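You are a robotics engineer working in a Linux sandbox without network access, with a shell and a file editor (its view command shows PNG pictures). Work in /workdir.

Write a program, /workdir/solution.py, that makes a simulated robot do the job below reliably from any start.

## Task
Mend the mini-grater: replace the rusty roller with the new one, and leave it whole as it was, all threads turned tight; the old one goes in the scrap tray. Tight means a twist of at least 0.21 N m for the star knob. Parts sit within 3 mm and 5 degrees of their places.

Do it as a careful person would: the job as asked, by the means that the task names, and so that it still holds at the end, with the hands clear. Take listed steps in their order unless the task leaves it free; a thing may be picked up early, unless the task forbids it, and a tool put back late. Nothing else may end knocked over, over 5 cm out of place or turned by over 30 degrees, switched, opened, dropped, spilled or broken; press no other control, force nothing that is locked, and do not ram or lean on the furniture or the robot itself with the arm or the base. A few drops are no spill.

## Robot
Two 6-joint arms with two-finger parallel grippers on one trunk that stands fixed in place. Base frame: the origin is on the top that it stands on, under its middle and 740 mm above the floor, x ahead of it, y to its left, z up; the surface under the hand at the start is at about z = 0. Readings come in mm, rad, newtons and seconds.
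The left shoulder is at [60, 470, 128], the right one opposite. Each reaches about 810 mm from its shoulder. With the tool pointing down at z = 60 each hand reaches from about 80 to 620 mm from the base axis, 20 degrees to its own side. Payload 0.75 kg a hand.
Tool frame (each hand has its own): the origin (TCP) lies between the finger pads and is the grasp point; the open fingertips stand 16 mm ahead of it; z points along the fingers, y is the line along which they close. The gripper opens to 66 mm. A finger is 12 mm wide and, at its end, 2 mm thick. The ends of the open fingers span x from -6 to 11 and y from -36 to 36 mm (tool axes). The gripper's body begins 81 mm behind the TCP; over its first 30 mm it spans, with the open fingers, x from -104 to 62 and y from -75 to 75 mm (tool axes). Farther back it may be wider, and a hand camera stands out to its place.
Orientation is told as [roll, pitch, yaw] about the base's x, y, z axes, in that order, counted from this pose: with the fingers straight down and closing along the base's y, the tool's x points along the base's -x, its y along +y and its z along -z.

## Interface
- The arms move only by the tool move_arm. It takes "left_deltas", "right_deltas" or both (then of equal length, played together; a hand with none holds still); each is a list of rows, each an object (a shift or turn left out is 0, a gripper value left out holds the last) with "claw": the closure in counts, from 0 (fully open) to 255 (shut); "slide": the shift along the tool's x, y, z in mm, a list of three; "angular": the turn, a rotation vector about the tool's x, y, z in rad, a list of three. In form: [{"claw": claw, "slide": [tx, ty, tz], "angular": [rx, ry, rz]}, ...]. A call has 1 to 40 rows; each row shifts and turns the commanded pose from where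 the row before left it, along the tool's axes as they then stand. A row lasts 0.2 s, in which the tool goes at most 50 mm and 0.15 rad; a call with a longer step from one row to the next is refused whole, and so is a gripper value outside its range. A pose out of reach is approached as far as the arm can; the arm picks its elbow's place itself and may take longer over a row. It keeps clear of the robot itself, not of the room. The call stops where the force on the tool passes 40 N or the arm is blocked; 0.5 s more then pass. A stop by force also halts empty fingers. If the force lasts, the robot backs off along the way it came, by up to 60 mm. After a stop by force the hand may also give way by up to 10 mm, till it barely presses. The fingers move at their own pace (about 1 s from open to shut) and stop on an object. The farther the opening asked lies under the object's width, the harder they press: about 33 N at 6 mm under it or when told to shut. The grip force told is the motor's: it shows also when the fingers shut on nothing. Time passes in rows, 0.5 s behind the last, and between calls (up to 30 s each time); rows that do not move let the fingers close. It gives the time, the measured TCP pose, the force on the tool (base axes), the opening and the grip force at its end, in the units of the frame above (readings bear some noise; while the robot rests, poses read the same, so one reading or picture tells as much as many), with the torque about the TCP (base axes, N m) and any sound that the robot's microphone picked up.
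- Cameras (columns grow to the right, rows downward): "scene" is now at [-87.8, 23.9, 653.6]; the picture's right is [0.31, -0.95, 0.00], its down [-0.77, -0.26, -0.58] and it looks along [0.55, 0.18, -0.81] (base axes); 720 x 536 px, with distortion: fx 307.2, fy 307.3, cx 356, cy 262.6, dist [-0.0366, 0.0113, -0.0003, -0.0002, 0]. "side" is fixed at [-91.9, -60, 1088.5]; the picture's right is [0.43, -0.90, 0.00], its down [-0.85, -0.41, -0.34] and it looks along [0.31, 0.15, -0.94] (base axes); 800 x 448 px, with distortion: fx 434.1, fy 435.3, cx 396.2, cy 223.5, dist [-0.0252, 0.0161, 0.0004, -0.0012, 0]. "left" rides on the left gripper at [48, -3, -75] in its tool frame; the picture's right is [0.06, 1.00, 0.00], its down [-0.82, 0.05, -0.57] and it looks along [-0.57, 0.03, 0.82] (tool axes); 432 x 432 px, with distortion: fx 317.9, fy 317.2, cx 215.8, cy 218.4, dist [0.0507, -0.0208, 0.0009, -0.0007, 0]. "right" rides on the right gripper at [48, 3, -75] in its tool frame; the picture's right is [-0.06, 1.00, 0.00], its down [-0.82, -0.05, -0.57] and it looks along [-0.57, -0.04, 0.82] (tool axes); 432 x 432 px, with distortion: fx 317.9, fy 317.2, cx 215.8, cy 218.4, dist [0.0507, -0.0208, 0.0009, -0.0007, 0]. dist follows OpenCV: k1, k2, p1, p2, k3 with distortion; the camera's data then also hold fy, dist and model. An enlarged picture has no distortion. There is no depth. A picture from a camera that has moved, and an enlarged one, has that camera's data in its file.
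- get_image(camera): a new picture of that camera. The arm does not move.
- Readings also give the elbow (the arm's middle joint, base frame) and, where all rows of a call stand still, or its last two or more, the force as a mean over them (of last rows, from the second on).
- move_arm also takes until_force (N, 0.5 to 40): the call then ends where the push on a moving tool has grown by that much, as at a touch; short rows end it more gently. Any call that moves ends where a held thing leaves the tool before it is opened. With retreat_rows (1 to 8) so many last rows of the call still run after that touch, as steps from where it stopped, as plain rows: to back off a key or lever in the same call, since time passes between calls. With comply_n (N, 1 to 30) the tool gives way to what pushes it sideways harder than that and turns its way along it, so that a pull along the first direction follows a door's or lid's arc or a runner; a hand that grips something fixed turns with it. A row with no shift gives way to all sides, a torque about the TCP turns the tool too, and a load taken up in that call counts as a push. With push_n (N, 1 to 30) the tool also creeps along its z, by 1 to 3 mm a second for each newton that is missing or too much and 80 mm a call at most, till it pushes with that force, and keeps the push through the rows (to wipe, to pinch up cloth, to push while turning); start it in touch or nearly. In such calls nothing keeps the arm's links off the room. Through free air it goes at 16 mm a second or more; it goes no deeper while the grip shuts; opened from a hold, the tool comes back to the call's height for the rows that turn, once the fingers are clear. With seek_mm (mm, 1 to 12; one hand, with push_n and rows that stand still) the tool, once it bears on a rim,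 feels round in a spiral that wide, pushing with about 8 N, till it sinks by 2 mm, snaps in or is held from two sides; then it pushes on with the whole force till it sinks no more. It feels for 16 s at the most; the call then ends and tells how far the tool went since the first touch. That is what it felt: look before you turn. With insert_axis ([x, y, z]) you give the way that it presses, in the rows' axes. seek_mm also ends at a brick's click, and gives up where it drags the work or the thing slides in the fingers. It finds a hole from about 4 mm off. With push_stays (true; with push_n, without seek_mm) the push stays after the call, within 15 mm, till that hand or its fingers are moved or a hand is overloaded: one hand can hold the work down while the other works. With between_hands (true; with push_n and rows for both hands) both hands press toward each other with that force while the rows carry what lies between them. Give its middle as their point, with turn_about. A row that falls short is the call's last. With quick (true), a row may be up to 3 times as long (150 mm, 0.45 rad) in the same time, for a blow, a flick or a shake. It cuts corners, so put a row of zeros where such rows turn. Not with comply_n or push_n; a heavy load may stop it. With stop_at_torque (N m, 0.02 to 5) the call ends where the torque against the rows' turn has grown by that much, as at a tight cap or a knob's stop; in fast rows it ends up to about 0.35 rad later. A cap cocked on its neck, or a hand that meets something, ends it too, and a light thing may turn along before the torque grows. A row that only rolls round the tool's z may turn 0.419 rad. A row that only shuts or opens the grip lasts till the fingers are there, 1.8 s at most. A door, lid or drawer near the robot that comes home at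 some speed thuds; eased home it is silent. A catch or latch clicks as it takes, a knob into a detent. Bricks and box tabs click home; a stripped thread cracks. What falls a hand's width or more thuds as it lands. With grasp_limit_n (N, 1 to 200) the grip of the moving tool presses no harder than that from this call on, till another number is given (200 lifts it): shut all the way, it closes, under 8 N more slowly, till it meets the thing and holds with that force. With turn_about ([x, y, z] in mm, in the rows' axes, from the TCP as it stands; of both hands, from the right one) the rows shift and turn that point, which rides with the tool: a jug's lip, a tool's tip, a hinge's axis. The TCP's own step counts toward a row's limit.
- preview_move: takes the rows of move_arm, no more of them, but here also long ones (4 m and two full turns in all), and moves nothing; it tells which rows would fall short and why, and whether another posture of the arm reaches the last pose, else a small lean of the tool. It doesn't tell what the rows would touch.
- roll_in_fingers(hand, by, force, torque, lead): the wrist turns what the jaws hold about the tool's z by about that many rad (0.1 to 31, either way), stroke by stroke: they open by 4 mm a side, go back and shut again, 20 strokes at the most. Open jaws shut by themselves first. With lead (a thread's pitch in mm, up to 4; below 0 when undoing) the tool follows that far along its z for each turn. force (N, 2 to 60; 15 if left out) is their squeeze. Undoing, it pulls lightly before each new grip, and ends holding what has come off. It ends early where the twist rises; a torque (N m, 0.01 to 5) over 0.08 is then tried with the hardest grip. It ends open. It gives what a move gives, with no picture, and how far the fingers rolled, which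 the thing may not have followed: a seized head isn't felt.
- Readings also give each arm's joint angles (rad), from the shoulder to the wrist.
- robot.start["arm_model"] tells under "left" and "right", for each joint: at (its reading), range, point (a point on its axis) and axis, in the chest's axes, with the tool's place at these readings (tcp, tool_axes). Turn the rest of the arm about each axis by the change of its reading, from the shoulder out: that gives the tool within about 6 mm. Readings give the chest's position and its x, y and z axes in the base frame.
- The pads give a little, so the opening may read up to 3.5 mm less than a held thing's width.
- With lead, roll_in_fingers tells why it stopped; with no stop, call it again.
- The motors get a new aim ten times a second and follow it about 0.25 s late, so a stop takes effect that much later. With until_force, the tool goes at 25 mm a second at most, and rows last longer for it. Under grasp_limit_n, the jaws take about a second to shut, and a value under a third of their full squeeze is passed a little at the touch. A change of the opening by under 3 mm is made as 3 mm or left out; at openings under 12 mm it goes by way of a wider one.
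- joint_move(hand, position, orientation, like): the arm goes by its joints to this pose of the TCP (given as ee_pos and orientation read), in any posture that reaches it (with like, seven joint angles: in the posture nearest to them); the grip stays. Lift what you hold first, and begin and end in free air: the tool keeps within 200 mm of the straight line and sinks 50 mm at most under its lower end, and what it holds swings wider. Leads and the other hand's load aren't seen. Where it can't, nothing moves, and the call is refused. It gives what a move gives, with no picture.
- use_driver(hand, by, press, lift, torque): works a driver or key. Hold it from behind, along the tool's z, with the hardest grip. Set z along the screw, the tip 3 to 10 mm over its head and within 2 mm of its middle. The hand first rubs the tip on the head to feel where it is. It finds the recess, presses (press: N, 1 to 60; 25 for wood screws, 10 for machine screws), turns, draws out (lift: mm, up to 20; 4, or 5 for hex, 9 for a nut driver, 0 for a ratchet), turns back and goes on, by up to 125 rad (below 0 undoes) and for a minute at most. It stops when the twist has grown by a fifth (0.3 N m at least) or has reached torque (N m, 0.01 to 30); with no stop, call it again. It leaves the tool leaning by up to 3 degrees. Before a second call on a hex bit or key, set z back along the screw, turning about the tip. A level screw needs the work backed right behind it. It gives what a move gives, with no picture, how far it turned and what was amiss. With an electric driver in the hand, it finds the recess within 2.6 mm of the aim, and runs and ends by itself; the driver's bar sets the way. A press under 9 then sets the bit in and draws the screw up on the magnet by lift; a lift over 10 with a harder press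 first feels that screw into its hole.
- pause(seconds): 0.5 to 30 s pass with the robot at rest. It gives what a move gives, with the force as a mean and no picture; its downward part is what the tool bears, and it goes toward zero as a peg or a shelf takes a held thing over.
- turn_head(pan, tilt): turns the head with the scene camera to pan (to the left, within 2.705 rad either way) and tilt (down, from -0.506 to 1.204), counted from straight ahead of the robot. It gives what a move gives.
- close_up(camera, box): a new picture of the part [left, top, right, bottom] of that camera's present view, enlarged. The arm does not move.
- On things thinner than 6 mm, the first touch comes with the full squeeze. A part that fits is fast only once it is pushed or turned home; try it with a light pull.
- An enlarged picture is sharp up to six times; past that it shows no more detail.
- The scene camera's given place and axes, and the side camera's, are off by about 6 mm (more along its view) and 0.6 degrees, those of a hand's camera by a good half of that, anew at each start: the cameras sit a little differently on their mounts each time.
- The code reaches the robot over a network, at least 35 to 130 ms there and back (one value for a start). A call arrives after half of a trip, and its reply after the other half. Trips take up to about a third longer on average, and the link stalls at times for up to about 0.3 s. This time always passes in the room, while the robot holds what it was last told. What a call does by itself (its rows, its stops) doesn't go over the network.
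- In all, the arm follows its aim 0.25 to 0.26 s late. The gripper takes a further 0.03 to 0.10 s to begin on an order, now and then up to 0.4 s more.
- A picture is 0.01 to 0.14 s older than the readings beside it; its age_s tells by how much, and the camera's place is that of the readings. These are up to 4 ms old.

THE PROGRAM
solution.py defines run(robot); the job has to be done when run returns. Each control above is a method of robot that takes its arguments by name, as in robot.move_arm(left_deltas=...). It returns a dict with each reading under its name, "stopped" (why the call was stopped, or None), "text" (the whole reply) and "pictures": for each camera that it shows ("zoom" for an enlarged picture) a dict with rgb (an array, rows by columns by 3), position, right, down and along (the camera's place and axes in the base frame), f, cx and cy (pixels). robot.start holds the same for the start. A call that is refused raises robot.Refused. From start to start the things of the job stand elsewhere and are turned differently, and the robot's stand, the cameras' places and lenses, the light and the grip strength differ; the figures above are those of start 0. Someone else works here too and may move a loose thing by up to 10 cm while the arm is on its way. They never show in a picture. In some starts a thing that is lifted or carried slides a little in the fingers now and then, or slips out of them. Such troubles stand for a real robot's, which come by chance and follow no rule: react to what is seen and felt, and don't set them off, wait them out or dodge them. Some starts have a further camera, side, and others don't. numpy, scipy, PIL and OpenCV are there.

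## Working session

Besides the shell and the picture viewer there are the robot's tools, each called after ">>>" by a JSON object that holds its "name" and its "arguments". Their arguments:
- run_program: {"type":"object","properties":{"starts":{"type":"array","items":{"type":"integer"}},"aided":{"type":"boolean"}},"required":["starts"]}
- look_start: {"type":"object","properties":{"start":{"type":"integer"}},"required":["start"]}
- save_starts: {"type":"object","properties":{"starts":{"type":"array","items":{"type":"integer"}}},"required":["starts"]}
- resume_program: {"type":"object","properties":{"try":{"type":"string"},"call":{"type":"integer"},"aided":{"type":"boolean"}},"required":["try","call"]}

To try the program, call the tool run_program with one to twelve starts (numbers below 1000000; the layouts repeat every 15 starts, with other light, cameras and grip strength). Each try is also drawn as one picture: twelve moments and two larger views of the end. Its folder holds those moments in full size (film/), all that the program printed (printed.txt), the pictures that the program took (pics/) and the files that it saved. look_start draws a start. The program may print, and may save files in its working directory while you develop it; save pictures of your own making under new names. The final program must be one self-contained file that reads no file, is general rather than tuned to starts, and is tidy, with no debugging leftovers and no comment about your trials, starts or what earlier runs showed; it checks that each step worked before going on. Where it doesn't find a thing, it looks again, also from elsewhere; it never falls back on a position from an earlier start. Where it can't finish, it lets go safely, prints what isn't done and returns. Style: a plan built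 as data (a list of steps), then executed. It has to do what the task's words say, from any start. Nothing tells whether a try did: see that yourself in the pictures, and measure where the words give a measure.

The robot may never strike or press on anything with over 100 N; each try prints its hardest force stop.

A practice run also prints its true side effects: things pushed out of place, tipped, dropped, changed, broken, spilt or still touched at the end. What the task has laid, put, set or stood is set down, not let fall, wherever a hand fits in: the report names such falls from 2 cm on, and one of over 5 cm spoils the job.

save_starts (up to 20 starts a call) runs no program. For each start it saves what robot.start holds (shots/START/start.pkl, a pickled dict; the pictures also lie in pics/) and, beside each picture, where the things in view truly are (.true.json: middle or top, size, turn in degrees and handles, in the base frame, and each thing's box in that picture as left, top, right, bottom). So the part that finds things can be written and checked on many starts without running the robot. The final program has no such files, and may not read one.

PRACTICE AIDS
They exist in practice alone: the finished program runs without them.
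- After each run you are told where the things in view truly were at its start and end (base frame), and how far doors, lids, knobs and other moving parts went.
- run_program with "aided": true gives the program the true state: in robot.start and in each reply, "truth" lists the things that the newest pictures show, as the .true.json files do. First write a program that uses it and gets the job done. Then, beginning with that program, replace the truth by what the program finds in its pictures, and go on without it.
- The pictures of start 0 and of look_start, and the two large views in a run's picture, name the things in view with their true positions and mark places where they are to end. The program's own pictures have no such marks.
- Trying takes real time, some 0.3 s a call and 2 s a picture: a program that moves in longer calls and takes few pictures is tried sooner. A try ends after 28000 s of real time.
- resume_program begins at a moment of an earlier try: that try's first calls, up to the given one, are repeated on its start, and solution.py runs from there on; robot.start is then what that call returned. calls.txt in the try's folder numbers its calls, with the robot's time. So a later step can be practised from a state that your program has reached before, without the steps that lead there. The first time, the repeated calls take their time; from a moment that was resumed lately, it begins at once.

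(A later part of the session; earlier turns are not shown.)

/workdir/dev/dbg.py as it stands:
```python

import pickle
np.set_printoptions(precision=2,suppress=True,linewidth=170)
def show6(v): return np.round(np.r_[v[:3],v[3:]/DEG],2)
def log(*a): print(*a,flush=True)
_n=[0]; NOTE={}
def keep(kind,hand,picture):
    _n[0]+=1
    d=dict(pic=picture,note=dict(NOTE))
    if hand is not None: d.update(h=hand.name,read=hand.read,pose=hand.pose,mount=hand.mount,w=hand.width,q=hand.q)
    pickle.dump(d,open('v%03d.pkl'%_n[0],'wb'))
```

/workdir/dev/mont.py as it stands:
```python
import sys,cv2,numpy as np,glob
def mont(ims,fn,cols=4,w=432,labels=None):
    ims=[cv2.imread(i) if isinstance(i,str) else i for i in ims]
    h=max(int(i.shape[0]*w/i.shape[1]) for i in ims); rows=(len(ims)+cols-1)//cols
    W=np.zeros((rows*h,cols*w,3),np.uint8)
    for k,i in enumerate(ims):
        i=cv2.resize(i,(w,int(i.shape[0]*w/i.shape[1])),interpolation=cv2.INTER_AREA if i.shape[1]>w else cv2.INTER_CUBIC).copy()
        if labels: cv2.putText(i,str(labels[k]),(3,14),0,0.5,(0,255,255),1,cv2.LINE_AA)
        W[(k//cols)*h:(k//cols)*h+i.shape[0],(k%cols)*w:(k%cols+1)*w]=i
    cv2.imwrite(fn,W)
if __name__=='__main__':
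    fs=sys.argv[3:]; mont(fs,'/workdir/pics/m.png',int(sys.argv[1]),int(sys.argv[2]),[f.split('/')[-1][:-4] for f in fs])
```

```bash
cd /workdir; ls; ls dev; wc -l dev/*.py; cat dev/mk.sh; cat dev/a_geom.py
```

```text
__pycache__
dev
pics
runs
shots
solution.py
start0
a_geom.py
b_vision.py
base0.py
c_shapes.py
d_arm.py
dbg.py
lib.py
mk.sh
mont.py
plot.py
t1.py
t2.py
t3.py
t4.py
t5.py
x1.py
x2.py
   75 dev/a_geom.py
  272 dev/b_vision.py
   49 dev/base0.py
   60 dev/c_shapes.py
  265 dev/d_arm.py
   11 dev/dbg.py
   47 dev/lib.py
   12 dev/mont.py
   19 dev/plot.py
   15 dev/t1.py
   33 dev/t2.py
   43 dev/t3.py
   42 dev/t4.py
   13 dev/t5.py
   37 dev/x1.py
   17 dev/x2.py
 1010 total
#!/bin/bash
# usage: mk.sh main.py  -> solution.py (dev build)
cd /workdir; cat dev/[a-h]_*.py dev/dbg.py "$@" > solution.py; python3 -m py_compile solution.py
import cv2
import numpy as np
from scipy.spatial import ConvexHull
from scipy.spatial.transform import Rotation

# ---------------------------------------------------------------- poses (4 x 4, mm and rad)

DEG = np.pi / 180
UP = np.array([0.0, 0.0, 1.0])


def rot(vector):
    return cv2.Rodrigues(np.asarray(vector, float))[0]


def rotvec(matrix):
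    return Rotation.from_matrix(matrix[:3, :3]).as_rotvec()


def pose(position=(0, 0, 0), rotation=None):
    T = np.eye(4)
    T[:3, 3] = position
    if rotation is not None:
        T[:3, :3] = rotation
    return T


def flat(position, yaw=0.0):
    return pose(position, rot([0, 0, yaw]))


def inv(T):
    return pose(-T[:3, :3].T @ T[:3, 3], T[:3, :3].T)


def apply(T, points):
    return np.asarray(points, float) @ T[:3, :3].T + T[:3, 3]


def nudged(T, step):
    """T shifted by step[:3] and turned about its own origin by step[3:], in the outer axes."""
    step = np.r_[step, np.zeros(6 - len(step))]
    return pose(T[:3, 3] + step[:3], rot(step[3:]) @ T[:3, :3])


def gap(A, B):
    """The step that nudges B onto A."""
    return np.r_[A[:3, 3] - B[:3, 3], rotvec(A[:3, :3] @ B[:3, :3].T)]


def raised(T, height):
    return nudged(T, [0, 0, height])


def heading(T, axis=0):
    return np.arctan2(T[1, axis], T[0, axis])


def wrap(angle, period=2 * np.pi):
    return (angle + period / 2) % period - period / 2


def norm(vector):
    return float(np.linalg.norm(vector))


def unit(vectors):
    vectors = np.asarray(vectors, float)
    return vectors / np.maximum(np.linalg.norm(vectors, axis=-1, keepdims=True), 1e-9)


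def spread(*sigmas):
    """Information matrix of a pose known to these sigmas (three in mm, three in degrees)."""
    return np.diag(1 / (np.array(sigmas, float) * [1, 1, 1, DEG, DEG, DEG]) ** 2)
```

```bash
cd /workdir; cat dev/b_vision.py; cat dev/c_shapes.py
```

```text
# ---------------------------------------------------------------- fitting shapes to the edges in pictures

class Shape:
    """Sample points on a thing's edges, and the convex solids with which it hides what is behind it."""

    def __init__(self, pitch=3.0):
        self.pitch = pitch
        self.points, self.tangents, self.tags = np.zeros((0, 3)), np.zeros((0, 3)), []
        self.barrels, self.solids = [], []

    def add(self, points, tangents, tag):
        self.points = np.vstack([self.points, points])
        self.tangents = np.vstack([self.tangents, unit(tangents) * np.ones_like(points)])
        self.tags += [tag] * len(points)

    def line(self, a, b):
        a, b = np.array(a, float), np.array(b, float)
        count = max(1, int(norm(b - a) / self.pitch))
        self.add(a + np.outer((np.arange(count) + 0.5) / count, b - a), b - a, ("line", tuple(a), tuple(b)))

    def outline(self, corners):
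        for a, b in zip(corners, list(corners[1:]) + [corners[0]]):
            self.line(a, b)

    def rectangle(self, xs, ys, z):
        self.outline([(xs[0], ys[0], z), (xs[1], ys[0], z), (xs[1], ys[1], z), (xs[0], ys[1], z)])

    def ring(self, centre, axis, radius):
        u, v = np.eye(3)[(axis + 1) % 3], np.eye(3)[(axis + 2) % 3]
        angles = np.linspace(0, 2 * np.pi, max(20, int(2 * np.pi * radius / self.pitch)), endpoint=False)
        cos, sin = np.cos(angles)[:, None], np.sin(angles)[:, None]
        self.add(centre + radius * (cos * u + sin * v), cos * v - sin * u, ("ring", tuple(centre), axis, radius))

    def hull(self, corners, grow=0.0):
        planes = np.unique(np.round(ConvexHull(np.array(corners, float)).equations, 5), axis=0)
        self.solids.append((planes[:, :3], grow - 0.2 - planes[:, 3]))

    def block(self, xs, ys, zs, edges="top sides foot"):
        self.hull([(x, y, z) for x in xs for y in ys for z in zs])
        if "top" in edges:
            self.rectangle(xs, ys, zs[1])
        if "foot" in edges:
            self.rectangle(xs, ys, zs[0])
        if "sides" in edges:
            for x in xs:
                for y in ys:
                    self.line((x, y, zs[0]), (x, y, zs[1]))

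    def cylinder(self, centre, axis, span, radius, edges="first last barrel"):
        ends = [np.array(centre, float) + np.eye(3)[axis] * s for s in span]
        u, v = np.eye(3)[(axis + 1) % 3], np.eye(3)[(axis + 2) % 3]
        self.hull([e + radius * (np.cos(a) * u + np.sin(a) * v) for e in ends for a in np.arange(16) * np.pi / 8])
        for name, end in zip(("first", "last"), ends):
            if name in edges:
                self.ring(end, axis, radius)
        if "barrel" in edges:
            self.barrels.append((ends[0], ends[1], radius))

    def join(self, other, T=np.eye(4)):
        self.points = np.vstack([self.points, apply(T, other.points)])
        self.tangents = np.vstack([self.tangents, other.tangents @ T[:3, :3].T])
        self.tags += other.tags
        self.barrels += [(apply(T, a), apply(T, b), r) for a, b, r in other.barrels]
        for normals, offsets in other.solids:
            normals = normals @ T[:3, :3].T
            self.solids.append((normals, offsets + normals @ T[:3, 3]))
        return self

    def hides(self, points, eye):
        """Which of the points lie behind this shape as seen from the eye (all in the shape's frame)."""
        hidden = np.zeros(len(points), bool)
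        rays = eye - points
        for normals, offsets in self.solids:
            slack, rate = offsets - points @ normals.T, rays @ normals.T
            rate[np.abs(rate) < 1e-9] = 1e-9
            reach = slack / rate
            enter = np.where(rate < 0, reach, 0).max(1).clip(0)
            leave = np.where(rate > 0, reach, 1).min(1).clip(None, 1)
            hidden |= enter < leave
        return hidden

    def edges_from(self, eye):
        """Points, tangents and tags of the sharp edges and of the barrels' outlines for this eye."""
        points, tangents, tags = [self.points], [self.tangents], list(self.tags)
        for a, b, radius in self.barrels:
            axis = unit(b - a)
            out = eye - a - axis * ((eye - a) @ axis)
            if norm(out) < 1.2 * radius:
                continue
            cos = radius / norm(out)
            count = max(2, int(norm(b - a) / self.pitch))
            along = a + np.outer((np.arange(count) + 0.5) / count, b - a)
            for side in (1, -1):
                points.append(along + radius * (cos * unit(out) + side * np.sqrt(1 - cos ** 2) * np.cross(axis, unit(out))))
                tangents.append(np.tile(axis, (count, 1)))
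                tags += [("barrel", tuple(a), tuple(b), radius)] * count
        return np.vstack(points), np.vstack(tangents), tags


class View:
    """A picture without distortion, with the pose of its camera and the things known to stand in it."""

    def __init__(self, picture):
        self.rgb, self.f = picture["rgb"], float(picture["f"])
        self.centre = np.array([picture["cx"], picture["cy"]], float)
        if picture.get("dist") is not None:
            given = np.array([[self.f, 0, self.centre[0]], [0, picture["fy"], self.centre[1]], [0, 0, 1]])
            wanted = np.array([[self.f, 0, self.centre[0]], [0, self.f, self.centre[1]], [0, 0, 1]])
            self.rgb = cv2.undistort(self.rgb, given, np.array(picture["dist"], float), None, wanted)
        axes = Rotation.from_matrix(np.column_stack([picture[k] for k in ("right", "down", "along")])).as_matrix()
        self.told = pose(picture["position"], axes)
        self.T = self.told.copy()
        self.size = np.array(self.rgb.shape[1::-1])
        self.screens = []
        level = np.log(cv2.GaussianBlur(self.rgb.astype(np.float32), (0, 0), 0.8) + 25)
        light = level.mean(2)
        red, green, blue = [cv2.GaussianBlur(level[..., k], (0, 0), 0.6) for k in range(3)]
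        channels = np.dstack([light, 1.2 * (red - green), 1.2 * (0.5 * (red + green) - blue)])
        self.slopes = [cv2.Sobel(channels, cv2.CV_32F, k, 1 - k, ksize=3) / 8 for k in (1, 0)]
        self.grain = max(0.003, 2.0 * float(np.median(np.linalg.norm(self.slopes[0][::3, ::3], axis=2))))
        self.maps = {}

    def project(self, points):
        local = (np.asarray(points, float) - self.T[:3, 3]) @ self.T[:3, :3]
        depth = np.maximum(local[..., 2:], 1.0)
        return self.f * local[..., :2] / depth + self.centre, depth[..., 0]

    def ray(self, pixels):
        pixels = np.asarray(pixels, float)
        return np.concatenate([(pixels - self.centre) / self.f, np.ones_like(pixels[..., :1])], -1) @ self.T[:3, :3].T

    def on_level(self, pixels, z):
        rays = self.ray(pixels)
        return self.T[:3, 3] + rays * (z - self.T[2, 3]) / rays[..., 2:]

    def inside(self, pixels, margin=4):
        return np.all((pixels > margin) & (pixels < self.size - 1 - margin), -1)

    def visible(self, shape, T):
        """The edge samples of the shape at T that this view shows, in the shape's frame."""
        eye = apply(inv(T), self.T[:3, 3])
        points, tangents, tags = shape.edges_from(eye)
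        pixels, depth = self.project(apply(T, points))
        keep = np.flatnonzero(self.inside(pixels) & (depth > 15))
        keep = keep[np.linalg.norm(np.cross(unit(eye - points[keep]), tangents[keep]), axis=1) > 0.25]
        keep = keep[~shape.hides(points[keep], eye)]
        for screen, S in self.screens:
            keep = keep[~screen.hides(apply(inv(S) @ T, points[keep]), apply(inv(S), self.T[:3, 3]))]
        return points[keep], tangents[keep], [tags[k] for k in keep]

    def across(self, points, tangents):
        """Pixels of edge points, the edges' normals in the picture, and pixels per mm of shift along those."""
        pixels, depth = self.project(points)
        run = unit(self.project(points + 0.1 * tangents)[0] - pixels)
        normals = np.column_stack([-run[:, 1], run[:, 0]])
        slant = -np.sum(normals * (pixels - self.centre), 1) / self.f
        return pixels, normals, np.column_stack([normals, slant]) @ self.T[:3, :3].T * (self.f / depth)[:, None]

    def crossings(self, pixels, normals, reach):
        """Offsets (px) and strengths (0 to 1) of the picture's edges along each normal."""
        steps = np.arange(-reach - 1, reach + 2, dtype=np.float32)
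        nx, ny = normals[:, 0, None, None], normals[:, 1, None, None]
        slope = []
        for shift in (-1.5, 0, 1.5):
            u = (pixels[:, :1] + normals[:, :1] * steps - shift * normals[:, 1:]).astype(np.float32)
            v = (pixels[:, 1:] + normals[:, 1:] * steps + shift * normals[:, :1]).astype(np.float32)
            slope.append([cv2.remap(s, u, v, cv2.INTER_LINEAR) for s in self.slopes])
        du, dv = np.mean(slope, 0)
        cross, along = np.linalg.norm(du * nx + dv * ny, axis=2), np.linalg.norm(dv * nx - du * ny, axis=2)
        before, here, after = cross[:, :-2], cross[:, 1:-1], cross[:, 2:]
        peak = (here > before) & (here >= after)
        offsets = steps[1:-1] + np.clip(0.5 * (after - before) / np.maximum(2 * here - before - after, 1e-6), -0.5, 0.5)
        clear = np.maximum(here - 1.5 * along[:, 1:-1] - 0.5 * self.grain, 0)
        return offsets, peak * clear / (clear + 3 * self.grain)

    def edge_maps(self, blur):
        """For eight directions, how near each pixel is to an edge that runs across that direction."""
        if blur not in self.maps:
            shrink = max(1, blur // 2)
            maps = []
            for angle in np.arange(8) * np.pi / 8:
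                cos, sin = np.float32(np.cos(angle)), np.float32(np.sin(angle))
                cross = np.linalg.norm(self.slopes[0] * cos + self.slopes[1] * sin, axis=2)
                along = np.linalg.norm(self.slopes[1] * cos - self.slopes[0] * sin, axis=2)
                clear = np.maximum(cross - 2.5 * along - self.grain, 0)
                near = cv2.dilate(cv2.blur(clear / (clear + 3 * self.grain), (3, 3)), np.ones((blur | 1, blur | 1)))
                near = cv2.GaussianBlur(near[::shrink, ::shrink], (0, 0), 0.4 * blur / shrink)
                maps.append(near - 0.7 * cv2.blur(near, (15, 15)))
            self.maps[blur] = np.array(maps), shrink
        return self.maps[blur]


class Fit:
    """A fitted pose; score is the share of the shape's visible edges that lie on edges of the pictures."""

    def __init__(self, T, information, score, count):
        self.T, self.information, self.score, self.count = T, information, score, count


def refine(shape, T, views, prior, reach=8.0, centre=None):
    """Pulls the shape's edges onto those in the views, from T on; the prior holds it to centre."""
    centre = T if centre is None else centre
    information, score, count = prior, 0.0, 0
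    widths = np.r_[np.geomspace(reach / 2, 1.0, 8), 1.0, 0.8, 0.8]
    for round_, width in enumerate(widths):
        if round_ % 4 == 0:
            samples = [view.visible(shape, T)[:2] for view in views]
        information, pull = prior.copy(), prior @ gap(centre, T)
        hits = []
        for view, (points, tangents) in zip(views, samples):
            if len(points) < 6:
                continue
            world = apply(T, points)
            pixels, normals, rate = view.across(world, tangents @ T[:3, :3].T)
            offsets, strength = view.crossings(pixels, normals, int(2.5 * width + 1))
            weights = strength ** 2 * np.exp(-0.5 * (offsets / width) ** 2)
            total = weights.sum(1)
            miss = (weights * offsets).sum(1) / np.maximum(total, 1e-9)
            trust = total / (total + 0.08)
            jacobian = np.hstack([rate, np.cross(world - T[:3, 3], rate)])
            weighted = jacobian.T * trust / (1.0 + 0.25 * width ** 2) * min(1.0, 120 / len(points))
            information += weighted @ jacobian
            pull += weighted @ miss
            hits.append(np.minimum(1, 2 * (strength * (np.abs(offsets) < 1.5)).max(1)))
        T = nudged(T, np.linalg.solve(information, pull))
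        count = sum(len(h) for h in hits)
        score = float(np.concatenate(hits).mean()) if hits else 0.0
    return Fit(T, information, score, count)


def rank(shape, T, view, steps, blur):
    """How well the shape lies on the view's edges when nudged from T by each of the steps."""
    points, tangents, _ = view.visible(shape, T)
    if len(points) < 6:
        return np.zeros(len(steps))
    pick = np.linspace(0, len(points) - 1, min(len(points), 250)).astype(int)
    arms, tangents = points[pick] @ T[:3, :3].T, tangents[pick] @ T[:3, :3].T
    maps, shrink = view.edge_maps(blur)
    scores = []
    for chunk in np.array_split(steps, 1 + len(steps) // 1000):
        turns = Rotation.from_rotvec(chunk[:, 3:]).as_matrix().transpose(0, 2, 1)
        world = arms @ turns + (T[:3, 3] + chunk[:, :3])[:, None]
        pixels = view.project(world)[0]
        run = view.project(world + tangents @ turns)[0] - pixels
        bins = np.round(np.arctan2(run[..., 0], -run[..., 1]) / (np.pi / 8)).astype(int) % 8
        cells = np.clip(np.round(pixels / shrink).astype(int), 0, np.array(maps.shape[:0:-1]) - 1)
        scores.append((maps[bins, cells[..., 1], cells[..., 0]] * view.inside(pixels)).mean(1))
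    return np.concatenate(scores)


def search(shape, T, views, prior, tries=3000, keep=5):
    """Fits the shape where it may be well off T: draws poses from the prior and refines the best few."""
    random = np.random.default_rng(0)
    root = np.linalg.cholesky(np.linalg.inv(prior))
    draws = random.standard_normal((tries, 6)) * 1.2
    for blur, scatter in ((16, 0.25), (8, 0.1), (4, 0.0)):
        scores = sum(rank(shape, T, view, draws @ root.T, blur) for view in views)
        draws = draws[np.argsort(-scores)[:tries // 30]]
        if scatter:
            draws = np.repeat(draws, 20, 0) + scatter * random.standard_normal((20 * len(draws), 6))
    probes = apply(inv(T), T[:3, 3] + 40 * np.eye(3))
    starts, marks = [T], []
    for draw in draws:
        start = nudged(T, root @ draw)
        mark = views[0].project(apply(start, probes))[0]
        if len(starts) <= keep and all(np.abs(mark - other).max() > 5 for other in marks):
            starts.append(start)
            marks.append(mark)
    fits = [refine(shape, start, views, prior, centre=T) for start in starts]
    return max(fits, key=lambda fit: fit.score - 0.002 * gap(fit.T, T) @ prior @ gap(fit.T, T))


# ---------------------------------------------------------------- the things (mm; x ahead, y along the grater)

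BOARD = 12.0          # top of the work board
STUD = 88.0           # the studs stand this far to either side of the grater's middle
SEAT = 81.0           # the clamp lies on the pillars at this height
TIP = 16.0            # the fingertips stand this far ahead of the TCP
TIP_X = 3.7           # and their middle this far along the tool's x


def finger_shape(width):
    shape = Shape(1.0)
    for side in (1, -1):
        def at(x, y, z):
            return x + TIP_X, side * (width / 2 + y), z
        shape.line(at(5, 0, TIP), at(-5, 0, TIP - 0.25))
        shape.line(at(-5, 0, TIP - 0.25), at(-18.3, 3.7, -20))
        shape.line(at(5, 1, TIP), at(11.4, 19, -20))
    return shape


def finger_screen(width):
    shape = Shape()
    for side in (1, -1):
        corners = [(5, 0, TIP), (-5, 0, TIP), (5, 1, TIP), (-5, 1, TIP), (17, 37, -55), (17, 6, -55), (-31, 7, -55), (-31, 37, -55)]
        shape.hull([(x + TIP_X, side * (width / 2 + y), z) for x, y, z in corners], grow=1.2)
        shape.hull([(x, side * (width / 2 + y), z) for x in (-20, 24) for y in (5, 40) for z in (-45, -80)], grow=1.2)
    return shape


def frame_shape():
    shape = Shape(4)
    shape.block((-50, 135), (-115, 115), (BOARD, 23), "top foot")
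    for side in (1, -1):
        shape.block((-23, 23), sorted((side * 42, side * 100)), (23, SEAT), "sides foot")
    shape.cylinder((85, 0, 62), 1, (-55, 50), 36, "")
    shape.cylinder((85, 0, 62), 1, (-72, -55), 42, "")
    shape.block((20, 110), (50, 70), (24, 90), "")
    shape.hull([(x, y, z) for y in (-40, 40) for x, z in ((-46, 24), (0, 24), (0, 50), (-46, 28))])
    return shape


def clamp_shape():
    shape = Shape(3)
    shape.block((-28, 28), (-102, 102), (0, 10))
    return shape


def hopper_shape():
    shape = Shape(3)
    shape.block((-26, 26), (-102, 102), (0, 2), "top")
    shape.block((-26, 26), (-42, 42), (2, 74), "top sides")
    return shape


def knob_shape():
    shape = Shape(1.5)
    shape.cylinder((0, 0, 0), 2, (9, 21), 16.5, "")
    return shape
```

```bash
cd /workdir; cat dev/d_arm.py; cat dev/dbg.py; cat dev/lib.py
```

```text
# ---------------------------------------------------------------- an arm

class Trouble(Exception):
    """A step did not work out."""


DOWNWARD = np.diag([-1.0, 1.0, -1.0])
JOINTS = [0, 1, 3, 4, 5, 6]
OPEN = 66.0


def tool(position, yaw, lean=0.0):
    """Fingers down; at yaw 0 the camera is on the robot's side; a lean tips the wrist toward the camera."""
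    return pose(position, rot([0, 0, yaw]) @ DOWNWARD @ rot([0, -lean, 0]))


def claw(width):
    return int(np.clip(round(255 * (1 - width / OPEN)), 0, 255))


class Chain:
    """Kinematics of one arm."""

    def __init__(self, start, name):
        model = start["arm_model"][name]
        chest = pose(start["chest position"], Rotation.from_matrix(np.array(start["chest axes"]).T).as_matrix())
        self.at, self.range = np.array(model["at"])[JOINTS], np.array(model["range"])[JOINTS]
        self.points = apply(chest, np.array(model["point"])[JOINTS])
        self.axes = unit(np.array(model["axis"])[JOINTS] @ chest[:3, :3].T)
        self.tcp = chest @ pose(model["tcp"], Rotation.from_matrix(np.array(model["tool_axes"]).T).as_matrix())
        self.shoulder = self.points[1]

    def forward(self, q):
        T, axes, points = np.eye(4), [], []
        for axis, point, angle in zip(self.axes, self.points, q - self.at):
            axes.append(T[:3, :3] @ axis)
            points.append(apply(T, point))
            turn = rot(axis * angle)
            T = T @ pose(point - turn @ point, turn)
        T = T @ self.tcp
        return T, np.vstack([np.cross(axes, T[:3, 3] - np.array(points)).T, np.array(axes).T])

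    def solve(self, T, q=None):
        """Joint angles for T near q, or in the usual elbow-up posture; None if there are none."""
        if q is None:
            out = T[:3, 3] - self.shoulder
            q = np.array([self.axes[0, 2] * np.arctan2(out[1], out[0]), 0.1, 1.3, 0.0, 1.7, 0.0])
            here, jacobian = self.forward(q)
            q[5] = wrap(heading(T, 1) - heading(here, 1)) * np.sign(jacobian[5, 5])
        q = np.array(q, float)
        for _ in range(40):
            here, jacobian = self.forward(q)
            step = np.linalg.lstsq(jacobian, gap(T, here), rcond=None)[0]
            q += step * min(1.0, 0.3 / max(np.abs(step).max(), 1e-12))
            if np.abs(step).max() < 1e-6:
                return q
        return None

    def reaches(self, T, margin=0.1):
        q = self.solve(T)
        return q is not None and q[2] > 0.42 + margin and np.all(np.abs(q - self.range.mean(1)) < np.ptp(self.range, axis=1) / 2 - margin)


class Hand:
    """One arm with its gripper and camera. Poses handed in and out are true ones, not the motors' readings."""

    DITHER = np.array([6, 21, 12, 6, 6, 6]) * 1e-3
    FRICTION = np.array([4, 14, 6, 2, 2, 2]) * 1e-3
    CLOSE = np.array([0.6, 1.5, 0.8, 1.5, 1.5, 2]) * 1e-3

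    def __init__(self, robot, name):
        self.robot, self.name, self.side = robot, name, 1 if name == "left" else -1
        self.chain = Chain(robot.start, name)
        self.take(robot.start)
        self.aim = self.read.copy()
        self.mount = np.eye(4)
        self.errors = np.zeros(9)
        self.covariance = np.diag(np.r_[np.full(6, 2.2 * DEG), 6, 6, 3] ** 2)
        self.sightings = []
        self.local = np.zeros(6), self.q

    def take(self, reply):
        def get(key):
            return np.array(reply[f"{self.name}_{key}"], float)
        self.read = pose(get("ee_pos"), Rotation.from_euler("xyz", get("orientation")).as_matrix() @ DOWNWARD)
        angles = get("joint angles")[JOINTS]
        solved = self.chain.solve(self.read, angles)
        self.q = angles if solved is None else solved
        self.width, self.squeeze = float(get("width")), float(get("gripper_force"))
        self.force, self.moment = get("wrist_force"), get("moment")
        self.stopped, self.text = reply["stopped"], reply["text"]

    # -- where the hand truly is

    def modelled(self, q, errors):
        return nudged(self.chain.forward(q + errors[:6])[0], errors[6:])

    def nearby(self, q):
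        residual, there = self.local
        return residual * np.exp(-np.sum(((q - there) / [0.4, 0.4, 0.6, 0.6, 0.6, 3.0]) ** 2))

    @property
    def pose(self):
        return nudged(self.modelled(self.q, self.errors), self.nearby(self.q))

    @property
    def doubt(self):
        """Covariance of the hand's pose."""
        jacobian = np.hstack([self.chain.forward(self.q)[1], np.eye(6, 3)])
        return jacobian @ self.covariance @ jacobian.T + np.linalg.inv(spread(1.2, 1.2, 1.5, 0.4, 0.4, 0.4))

    def joints_for(self, T):
        q = self.chain.solve(T)
        for _ in range(2):
            if q is not None:
                q = self.chain.solve(nudged(T, -self.nearby(q - self.errors[:6]) - np.r_[self.errors[6:], 0, 0, 0]), q)
        if q is None:
            raise Trouble(f"the {self.name} arm does not reach {np.round(T[:3, 3])}")
        return q - self.errors[:6]

    def learn(self, seen, covariance):
        """Takes in a sighting of the hand's true pose: refits the joints' offsets and the arm's foot."""
        play = np.linalg.inv(spread(0.8, 0.8, 1.0, 0.25, 0.25, 0.25))
        self.sightings = [s for s in self.sightings if np.abs(s[0] - self.q).max() > 0.05]
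        self.sightings.append((self.q, seen, np.linalg.inv(covariance + play)))
        for _ in range(4):
            information = np.diag(1 / np.r_[np.full(6, 2.2 * DEG), 6, 6, 3] ** 2)
            pull = -information @ self.errors
            for q, T, weight in self.sightings:
                jacobian = np.hstack([self.chain.forward(q + self.errors[:6])[1], np.eye(6, 3)])
                miss = gap(T, self.modelled(q, self.errors))
                trust = 1.0 if len(self.sightings) < 3 else 1 / (1 + miss @ weight @ miss / 25)
                information += trust * jacobian.T @ weight @ jacobian
                pull += trust * jacobian.T @ weight @ miss
            self.covariance = np.linalg.inv(information)
            self.errors = self.errors + self.covariance @ pull
        self.local = play @ np.linalg.solve(play + covariance, gap(seen, self.modelled(self.q, self.errors))), self.q

    # -- moving

    def play(self, steps, **options):
        """Commands (pose as the motors count, opening or None) pairs, a row each."""
        for first in range(0, len(steps), 40):
            rows, aim = [], self.aim
            for T, width in steps[first:first + 40]:
                step = inv(aim) @ T
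                rows.append({"slide": step[:3, 3].tolist(), "angular": rotvec(step).tolist()})
                if width is not None:
                    rows[-1]["claw"] = claw(width)
                aim = T
            self.take(self.robot.move_arm(**{f"{self.name}_deltas": rows}, **options))
            self.aim = aim
            if self.stopped:
                log("   stop:", self.stopped)
                self.aim = self.read.copy()
                break

    def rows_to(self, q, pace, width=None):
        """Rows along a straight line from the present aim to the pose of these joint angles."""
        goal = self.chain.forward(q)[0]
        begin = self.chain.solve(self.aim, self.q)
        begin = self.q if begin is None else begin
        count = int(max(1, np.ceil(norm(gap(goal, self.aim)[:3]) / pace), np.ceil(np.abs(q - begin).sum() / 0.14 * min(1, 30 / pace))))
        shares = np.arange(1, count + 1) / count
        return [(pose(self.aim[:3, 3] + s * gap(goal, self.aim)[:3], self.chain.forward(begin + s * (q - begin))[0][:3, :3]), width)
                for s in shares]

    def move(self, T, pace=25.0, width=None, **options):
        self.play(self.rows_to(self.joints_for(T), pace, width), **options)

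    def wait(self, rows=2, width=None, **options):
        self.play([(self.aim, width)] * rows, **options)

    def settle(self, T, within=0.8, tries=5):
        """Goes to T in free air; a dying wobble of the aim takes the joints out of their friction."""
        q = self.joints_for(T)
        wobble = [(self.chain.forward(q + k * self.DITHER)[0], None) for k in np.repeat([1, -1, 0.8, -0.8, 0.6, -0.6, 0.3, -0.3, 0], 2)]
        for _ in range(tries):
            self.play(self.rows_to(q, 15.0) + wobble)
            self.aim = self.read.copy()
            miss = gap(T, self.pose)
            if norm(miss[:3] * [1, 1, 0.5]) < within:
                break
        return miss

    def step_toward(self, T, hold_height=False):
        """One small correction: each joint's aim is put just beyond its friction, on the side where it has to go."""
        miss = gap(T, self.pose)
        jacobian = self.chain.forward(self.q)[1]
        wanted = np.linalg.solve(jacobian, miss)
        if hold_height:
            rows, columns = [0, 1, 3, 4, 5], [0, 2, 3, 4, 5]
            wanted = np.zeros(6)
            wanted[columns] = np.linalg.solve(jacobian[np.ix_(rows, columns)], miss[rows])
        aimed = self.chain.solve(self.aim, self.q)
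        lead = np.zeros(6) if aimed is None else aimed - self.q
        way = np.sign(wanted)
        pushed = way * np.maximum(np.abs(wanted) + 0.75 * self.FRICTION, way * lead + 0.6 * np.abs(wanted))
        lead = np.where(np.abs(wanted) > self.CLOSE, pushed, 0.8 * lead + wanted)
        self.play([(self.chain.forward(self.q + lead)[0], None)] * 2)

    def glide(self, T, within=0.5, height=1.2, tries=10):
        """Closes the last few millimetres to T; tells what is left."""
        for _ in range(tries):
            miss = gap(T, self.pose)
            if norm(miss[:2]) < within and abs(miss[2]) < height and norm(miss[3:5]) < 0.6 * DEG and abs(miss[5]) < 0.3 * DEG:
                break
            self.step_toward(T, abs(miss[2]) < height)
        return gap(T, self.pose)

    # -- looking

    def view(self, box=None):
        picture = self.robot.close_up(camera=self.name, box=box or [0, 0, *self.picture_size])["pictures"]["zoom"]
        view = View(picture)
        view.in_hand = inv(self.mount) @ inv(self.read) @ view.told
        view.T = self.pose @ view.in_hand
        view.screens = [(finger_screen(self.width), self.pose)]
        keep("view", self, picture)
        return view

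    @property
    def picture_size(self):
        return list(self.robot.start["pictures"][self.name]["rgb"].shape[1::-1])

    def find_mount(self):
        """Finds how the camera sits on the gripper, from the fingers in its pictures."""
        fits, prior = [], spread(4, 4, 4, 0.35, 0.35, 0.35)
        for width in (30, 48, OPEN):
            self.wait(4, width)
            view = self.view()
            view.T, view.screens = inv(self.read) @ view.told, []
            fit = search(finger_shape(self.width), np.eye(4), [view], prior)
            if fit.score > 0.8:
                fits.append(fit)
        if len(fits) < 2:
            return False
        steps = np.array([gap(fit.T, np.eye(4)) for fit in fits])
        weights = [fit.information - prior * (1 - 1 / len(fits)) for fit in fits]
        self.mount = nudged(np.eye(4), np.linalg.solve(sum(weights), sum(w @ s for w, s in zip(weights, steps))))
        log(self.name, "mount", show6(gap(self.mount, np.eye(4))), [round(f.score, 2) for f in fits])
        return True

    def carried(self, T):
        """How a step of the hand shifts, in the hand's belief, a thing that stands at T."""
        lever = np.eye(6)
        lever[:3, 3:] = np.cross(T[:3, 3] - self.pose[:3, 3], np.eye(3))
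        return lever

    def take_bearings(self, shape, T, view=None):
        """Corrects the hand's pose by its view of a shape that is known to stand at T."""
        view = view or self.view()
        lever = self.carried(T)
        prior = np.linalg.inv(lever @ self.doubt @ lever.T)
        fit = search(shape, T, [view], prior)
        seen = T @ inv(fit.T) @ self.pose
        log("   bearings", self.name, self.pose[:3, 3], round(fit.score, 2), fit.count, show6(gap(seen, self.pose)))
        if fit.score < 0.55 or fit.count < 60:
            return False
        back = np.linalg.inv(lever)
        self.learn(seen, back @ np.linalg.inv(fit.information - 0.9 * prior) @ back.T)
        view.T = self.pose @ view.in_hand
        return True


import pickle
np.set_printoptions(precision=2,suppress=True,linewidth=170)
def show6(v): return np.round(np.r_[v[:3],v[3:]/DEG],2)
def log(*a): print(*a,flush=True)
_n=[0]; NOTE={}
def keep(kind,hand,picture):
    _n[0]+=1
    d=dict(pic=picture,note=dict(NOTE))
    if hand is not None: d.update(h=hand.name,read=hand.read,pose=hand.pose,mount=hand.mount,w=hand.width,q=hand.q)
    pickle.dump(d,open('v%03d.pkl'%_n[0],'wb'))
# dev helper: loads the parts of the program into one namespace
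import glob,json,pickle,sys,os
for _f in sorted(glob.glob('/workdir/dev/[a-h]_*.py')): exec(compile(open(_f).read(),_f,'exec'))
sys.path.insert(0,'/workdir/dev')
from mont import mont
np.set_printoptions(precision=2,suppress=True,linewidth=170)
def load(fn):
    d=json.load(open(fn[:-4]+'.json')); d['rgb']=cv2.imread(fn)[...,::-1].copy(); return d
def draw(view,items,scale=1,im=None):
    if im is None: im=cv2.resize(view.rgb[...,::-1],None,fx=scale,fy=scale,interpolation=cv2.INTER_CUBIC).copy()
    for k,(shape,T) in enumerate(items):
        p,t,_=view.visible(shape,T)
        if not len(p): continue
        for u in view.project(apply(T,p))[0]:
            cv2.circle(im,tuple(np.round(((u+.5)*scale-.5)*16).astype(int).tolist()),14,[(255,0,255),(0,255,255),(255,255,0),(0,0,255)][k%4],-1,cv2.LINE_AA,4)
    return im
def show6(v): return np.round(np.r_[v[:3],v[3:]/DEG],2)
def edge_report(items,width=2.0,minn=15,thr=0.12):
    """items: (view, shape, T). Solves a shift per tagged edge."""
    acc={}
    for view,shape,T in items:
        p,t,tags=view.visible(shape,T)
        if len(p)<3: continue
        px,n,rate=view.across(apply(T,p),t@T[:3,:3].T); rate=rate@T[:3,:3]
        off,st=view.crossings(px,n,int(2.5*width+1)); w=st**2*np.exp(-.5*(off/width)**2)
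        k=w.argmax(1); i=np.arange(len(p)); miss=off[i,k]; tr=w[i,k]/(w[i,k]+.08)
        for j,tag in enumerate(tags):
            if tag[0]=='line': J=np.r_[rate[j],0]
            elif tag[0]=='ring': J=np.r_[rate[j],rate[j]@unit(p[j]-tag[1])]
            elif tag[0]=='barrel':
                ax=unit(np.subtract(tag[2],tag[1])); o=p[j]-tag[1]; J=np.r_[rate[j],rate[j]@unit(o-ax*(o@ax))]
            else: J=np.r_[rate[j],rate[j]@unit(p[j]*[1,1,0])]
            acc.setdefault(tag,[]).append(np.r_[J,miss[j],tr[j]])
    for tag,a in acc.items():
        a=np.array(a)
        if len(a)<minn: continue
        J,m,w=a[:,:4],a[:,4],a[:,5].copy()
        for _ in range(4):
            H=J.T*w@J+np.eye(4)*4; d=np.linalg.solve(H,J.T*w@m); w=a[:,5]/(1+((m-J@d)/0.7)**2)
        if abs(d).max()>thr or w.mean()<0.3: print(tag[0],*[np.round(x,1) if not np.isscalar(x) else x for x in tag[1:]],'n',len(a),'w %.2f'%w.mean(),'d',d)
def log(*a): print(*a)
def keep(*a): pass
def loadv(fn):
    d=pickle.load(open(fn,'rb')); v=View(d['pic']); v.d=d
    if 'h' in d:
        v.in_hand=inv(d['mount'])@inv(d['read'])@v.told; v.T=d['pose']@v.in_hand; v.screens=[(finger_screen(d['w']),d['pose'])]
    return v
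```

```bash
cd /workdir; cat dev/x1.py; echo ------; cat dev/x2.py; ls runs; ls shots/0 shots/0/pics
```

```text
def truth(r,name): 
    t=r['truth']; t=t['things'] if isinstance(t,dict) else t
    return [x for x in t if x['name']==name and 'centre' in x]
def run(robot):
    import os; print(os.getcwd(), os.path.exists('/workdir/dev/lib.py'))
    c=truth(robot.start,'steel hopper')[0]['centre']; G=flat([c[0],c[1],0])
    S=frame_shape().join(clamp_shape(),flat([0,0,81])).join(hopper_shape(),flat([0,0,91]))
    for k in (1,-1): S.join(knob_shape(),flat([0,k*88,93]))
    H={n:Hand(robot,n) for n in ('left','right')}
    for h in H.values(): h.move(tool([300,h.side*330,280],-h.side*30*DEG))
    h=H['right']; s=h.side
    h.move(G@tool([60,s*230,190],-s*60*DEG)); h.find_mount()
    for p,yaw in (([-20,s*100,240],20),([0,s*130,200],120),([0,s*100,190],90)):
        h.move(G@tool(p,-s*yaw*DEG)); h.wait(); h.take_bearings(S,G)
    for z in (150,137):
        T=G@tool([0,s*88,z],-s*90*DEG); log(show6(h.settle(T))); h.take_bearings(S,G)
    h.view([130,0,330,200])
    log('errors',h.errors[:6]/DEG,h.errors[6:])
    T=G@tool([0,s*88,120],-s*90*DEG)
    h.move(raised(T,17)@flat([0,0,0],28*DEG),width=44)
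    T0=T@flat([0,0,0],28*DEG)
    log(show6(h.settle(T0,0.9))); h.view()
    def st(t): log(t,show6(gap(h.pose,T)),'w',h.width,h.squeeze,'F',h.force,'M',h.moment,[l for l in h.text.split('\n') if 'sound' in l or 'hear' in l])
    for i in range(100):
        h.wait(1,0)
        a=h.aim.copy()
        h.play([(a@flat([0,0,0],-k*20*DEG),None) for k in range(1,4)]); z0=h.pose[2,3]; m=h.moment[2]
        if i>=12 and i%2==0:
            b=h.aim.copy(); h.play([(raised(b,7),None),(raised(b,14),None)]); rise=h.pose[2,3]-z0
            log(i,'rise %.1f'%rise,h.force,h.width,'m',m,'z %.1f'%z0, 'knob',[k['centre'] for k in truth(robot.get_image(camera='right'),'star knob')] if i%6==0 else '')
            if rise>5: break
            h.play([(raised(b,-3),None),(b,None)])
        a=raised(a,1.25/6)
        h.play([(h.aim,44)]+[(a@flat([0,0,0],-k*20*DEG),None) for k in (2,1,0)])
    h.view(); h.move(raised(h.pose,15)); h.view(); h.view([130,80,330,280])
    c=robot.start['pictures']['scene']; v=View(c); u=v.project(apply(G,[0,-88,110]))[0]
    robot.close_up(camera='scene',box=[int(u[0]-60),int(u[1]-45),int(u[0]+60),int(u[1]+45)])
------
def run(robot):
    H={n:Hand(robot,n) for n in ('left','right')}; rng=np.random.default_rng(1)
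    for h in H.values(): h.move(tool([300,h.side*330,280],-h.side*30*DEG))
    h=H['right']; cnt=[0]; o=h.play
    def play(*a,**k): cnt[0]+=1; o(*a,**k)
    h.play=play
    for P in ([265,-10,160],[380,-250,90]):
        T=tool(P,90*DEG); h.move(raised(T,40))
        for i in range(6):
            T1=nudged(T,np.r_[rng.uniform(-2,2,3),0,0,rng.uniform(-.01,.01)])
            if i%2==0: h.move(nudged(T1,rng.uniform(0,30,3))); h.move(T1)
            cnt[0]=0; m=h.glide(T1); log(i,cnt[0],show6(m))
        for i in range(2):
            h.move(T); h.glide(T); out=[]
            for k in range(14):
                h.step_toward(pose([*T[:2,3],h.pose[2,3]-2.5],T[:3,:3])); out.append(np.r_[show6(gap(h.pose,T)),h.force[2]])
            log(np.round(np.array(out).T,1))
002_start6
003_start6
004_start3
004_start6
005_start3
006_start0
006_start15
007_start0
007_start1
007_start2
007_start3
008_start0
009_start0
010_start1
011_start1
012_start1
013_start1
shots/0:
pics
start.pkl

shots/0/pics:
000_left.json
000_left.png
000_left.true.json
000_right.json
000_right.png
000_right.true.json
000_scene.json
000_scene.png
000_scene.true.json
000_side.json
000_side.png
000_side.true.json
```

View /workdir/start0/pics/000_scene.png

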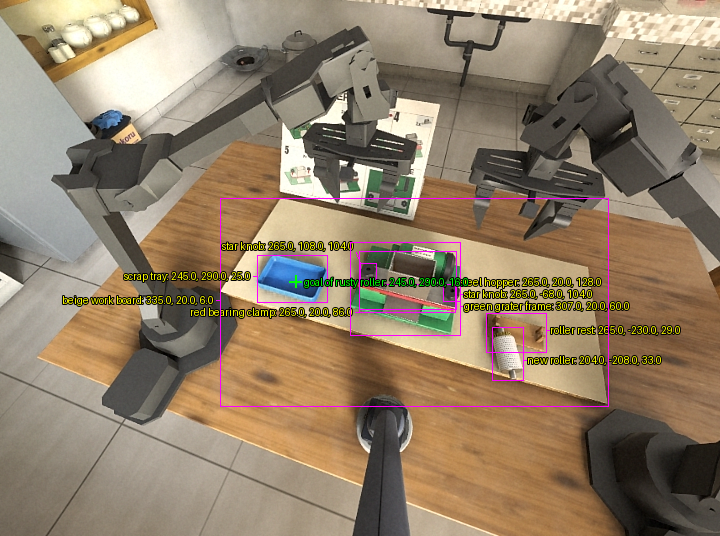

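```bash
cd /workdir; cat runs/013_start1/printed.txt | head -60; ls runs/013_start1 runs/009_start0 | head -60; cat shots/0/pics/000_scene.true.json | head -c 3000
```

```text
0 10 [-0.05  0.6   6.18  0.92 -0.28  0.22]
Traceback (most recent call last):
  File "solution.py", line 695, in run
    cnt[0]=0; m=h.glide(T1); log(i,cnt[0],show6(m))
                ~~~~~~~^^^^
  File "solution.py", line 616, in glide
    self.step_toward(T, abs(miss[2]) < height)
    ~~~~~~~~~~~~~~~~^^^^^^^^^^^^^^^^^^^^^^^^^^
  File "solution.py", line 608, in step_toward
    self.play([(self.chain.forward(self.q + lead)[0], None)] * 2)
    ~~~~~~~~~^^^^^^^^^^^^^^^^^^^^^^^^^^^^^^^^^^^^^^^^^^^^^^^^^^^^
  File "solution.py", line 688, in play
    def play(*a,**k): cnt[0]+=1; o(*a,**k)
                                 ~^^^^^^^^
  File "solution.py", line 559, in play
    self.take(self.robot.move_arm(**{f"{self.name}_deltas": rows}, **options))
              ~~~~~~~~~~~~~~~~~~~^^^^^^^^^^^^^^^^^^^^^^^^^^^^^^^^^^^^^^^^^^^^
Refused: row 1 steps farther than a row can; nothing moved
runs/009_start0:
calls.txt
film
film.png
pics
printed.txt
solution.py
v001.pkl
v002.pkl
v003.pkl
v004.pkl
v005.pkl
v006.pkl
v007.pkl
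v008.pkl
v009.pkl
v010.pkl
v011.pkl
v012.pkl
v013.pkl

runs/013_start1:
calls.txt
film
film.png
pics
printed.txt
solution.py
{"time_s": 0.0, "things": [{"name": "new roller", "centre": [204.0, -208.0, 33.0], "size": [106.0, 41.0, 41.0], "yaw": -163.0, "tilt": 9, "foot_top_z": [8.0, 58.0], "box": [492, 327, 523, 380]}, {"name": "red bearing clamp", "centre": [265.0, 20.0, 86.0], "size": [204.0, 56.0, 10.0], "yaw": -90.0, "tilt": 0, "foot_top_z": [81.0, 91.0], "box": [359, 273, 455, 312]}, {"name": "steel hopper", "centre": [265.0, 20.0, 128.0], "size": [204.0, 52.0, 75.0], "yaw": -90.0, "tilt": 0, "foot_top_z": [90.0, 165.0], "box": [359, 251, 456, 309]}, {"name": "star knob", "centre": [265.0, 108.0, 104.0], "size": [33.0, 33.0, 21.0], "yaw": -90.0, "tilt": 0, "foot_top_z": [93.0, 114.0], "box": [360, 263, 376, 279]}, {"name": "star knob", "centre": [265.0, -68.0, 104.0], "size": [33.0, 33.0, 21.0], "yaw": -90.0, "tilt": 0, "foot_top_z": [93.0, 114.0], "box": [443, 284, 460, 301]}, {"name": "rusty roller", "centre": [266.0, 20.0, 74.0], "size": [106.0, 41.0, 41.0], "yaw": -90.0, "tilt": 6, "foot_top_z": [51.0, 97.0]}, {"name": "scrap tray", "top": [245.0, 290.0, 16.0], "size": [144.0, 84.0], "yaw": -90.0}, {"name": "green grater frame", "centre": [307.0, 20.0, 60.0], "size": [230.0, 185.0, 96.0], "yaw": -90.0, "tilt": 0, "foot_top_z": [12.0, 108.0], "box": [350, 242, 460, 335]}, {"name": "roller rest", "centre": [265.0, -230.0, 29.0], "size": [120.0, 56.0, 34.0], "yaw": -90.0, "tilt": 0, "foot_top_z": [12.0, 46.0], "box": [486, 313, 546, 352]}, {"name": "beige work board", "centre": [335.0, 20.0, 6.0], "size": [860.0, 340.0, 12.0], "yaw": -90.0, "tilt": 0, "foot_top_z": [0.0, 12.0], "box": [220, 198, 608, 406]}, {"name": "scrap tray", "centre": [245.0, 290.0, 25.0], "size":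 [150.0, 90.0, 25.0], "yaw": -90.0, "tilt": 0, "foot_top_z": [12.0, 37.0], "box": [257, 255, 327, 302]}]}
```

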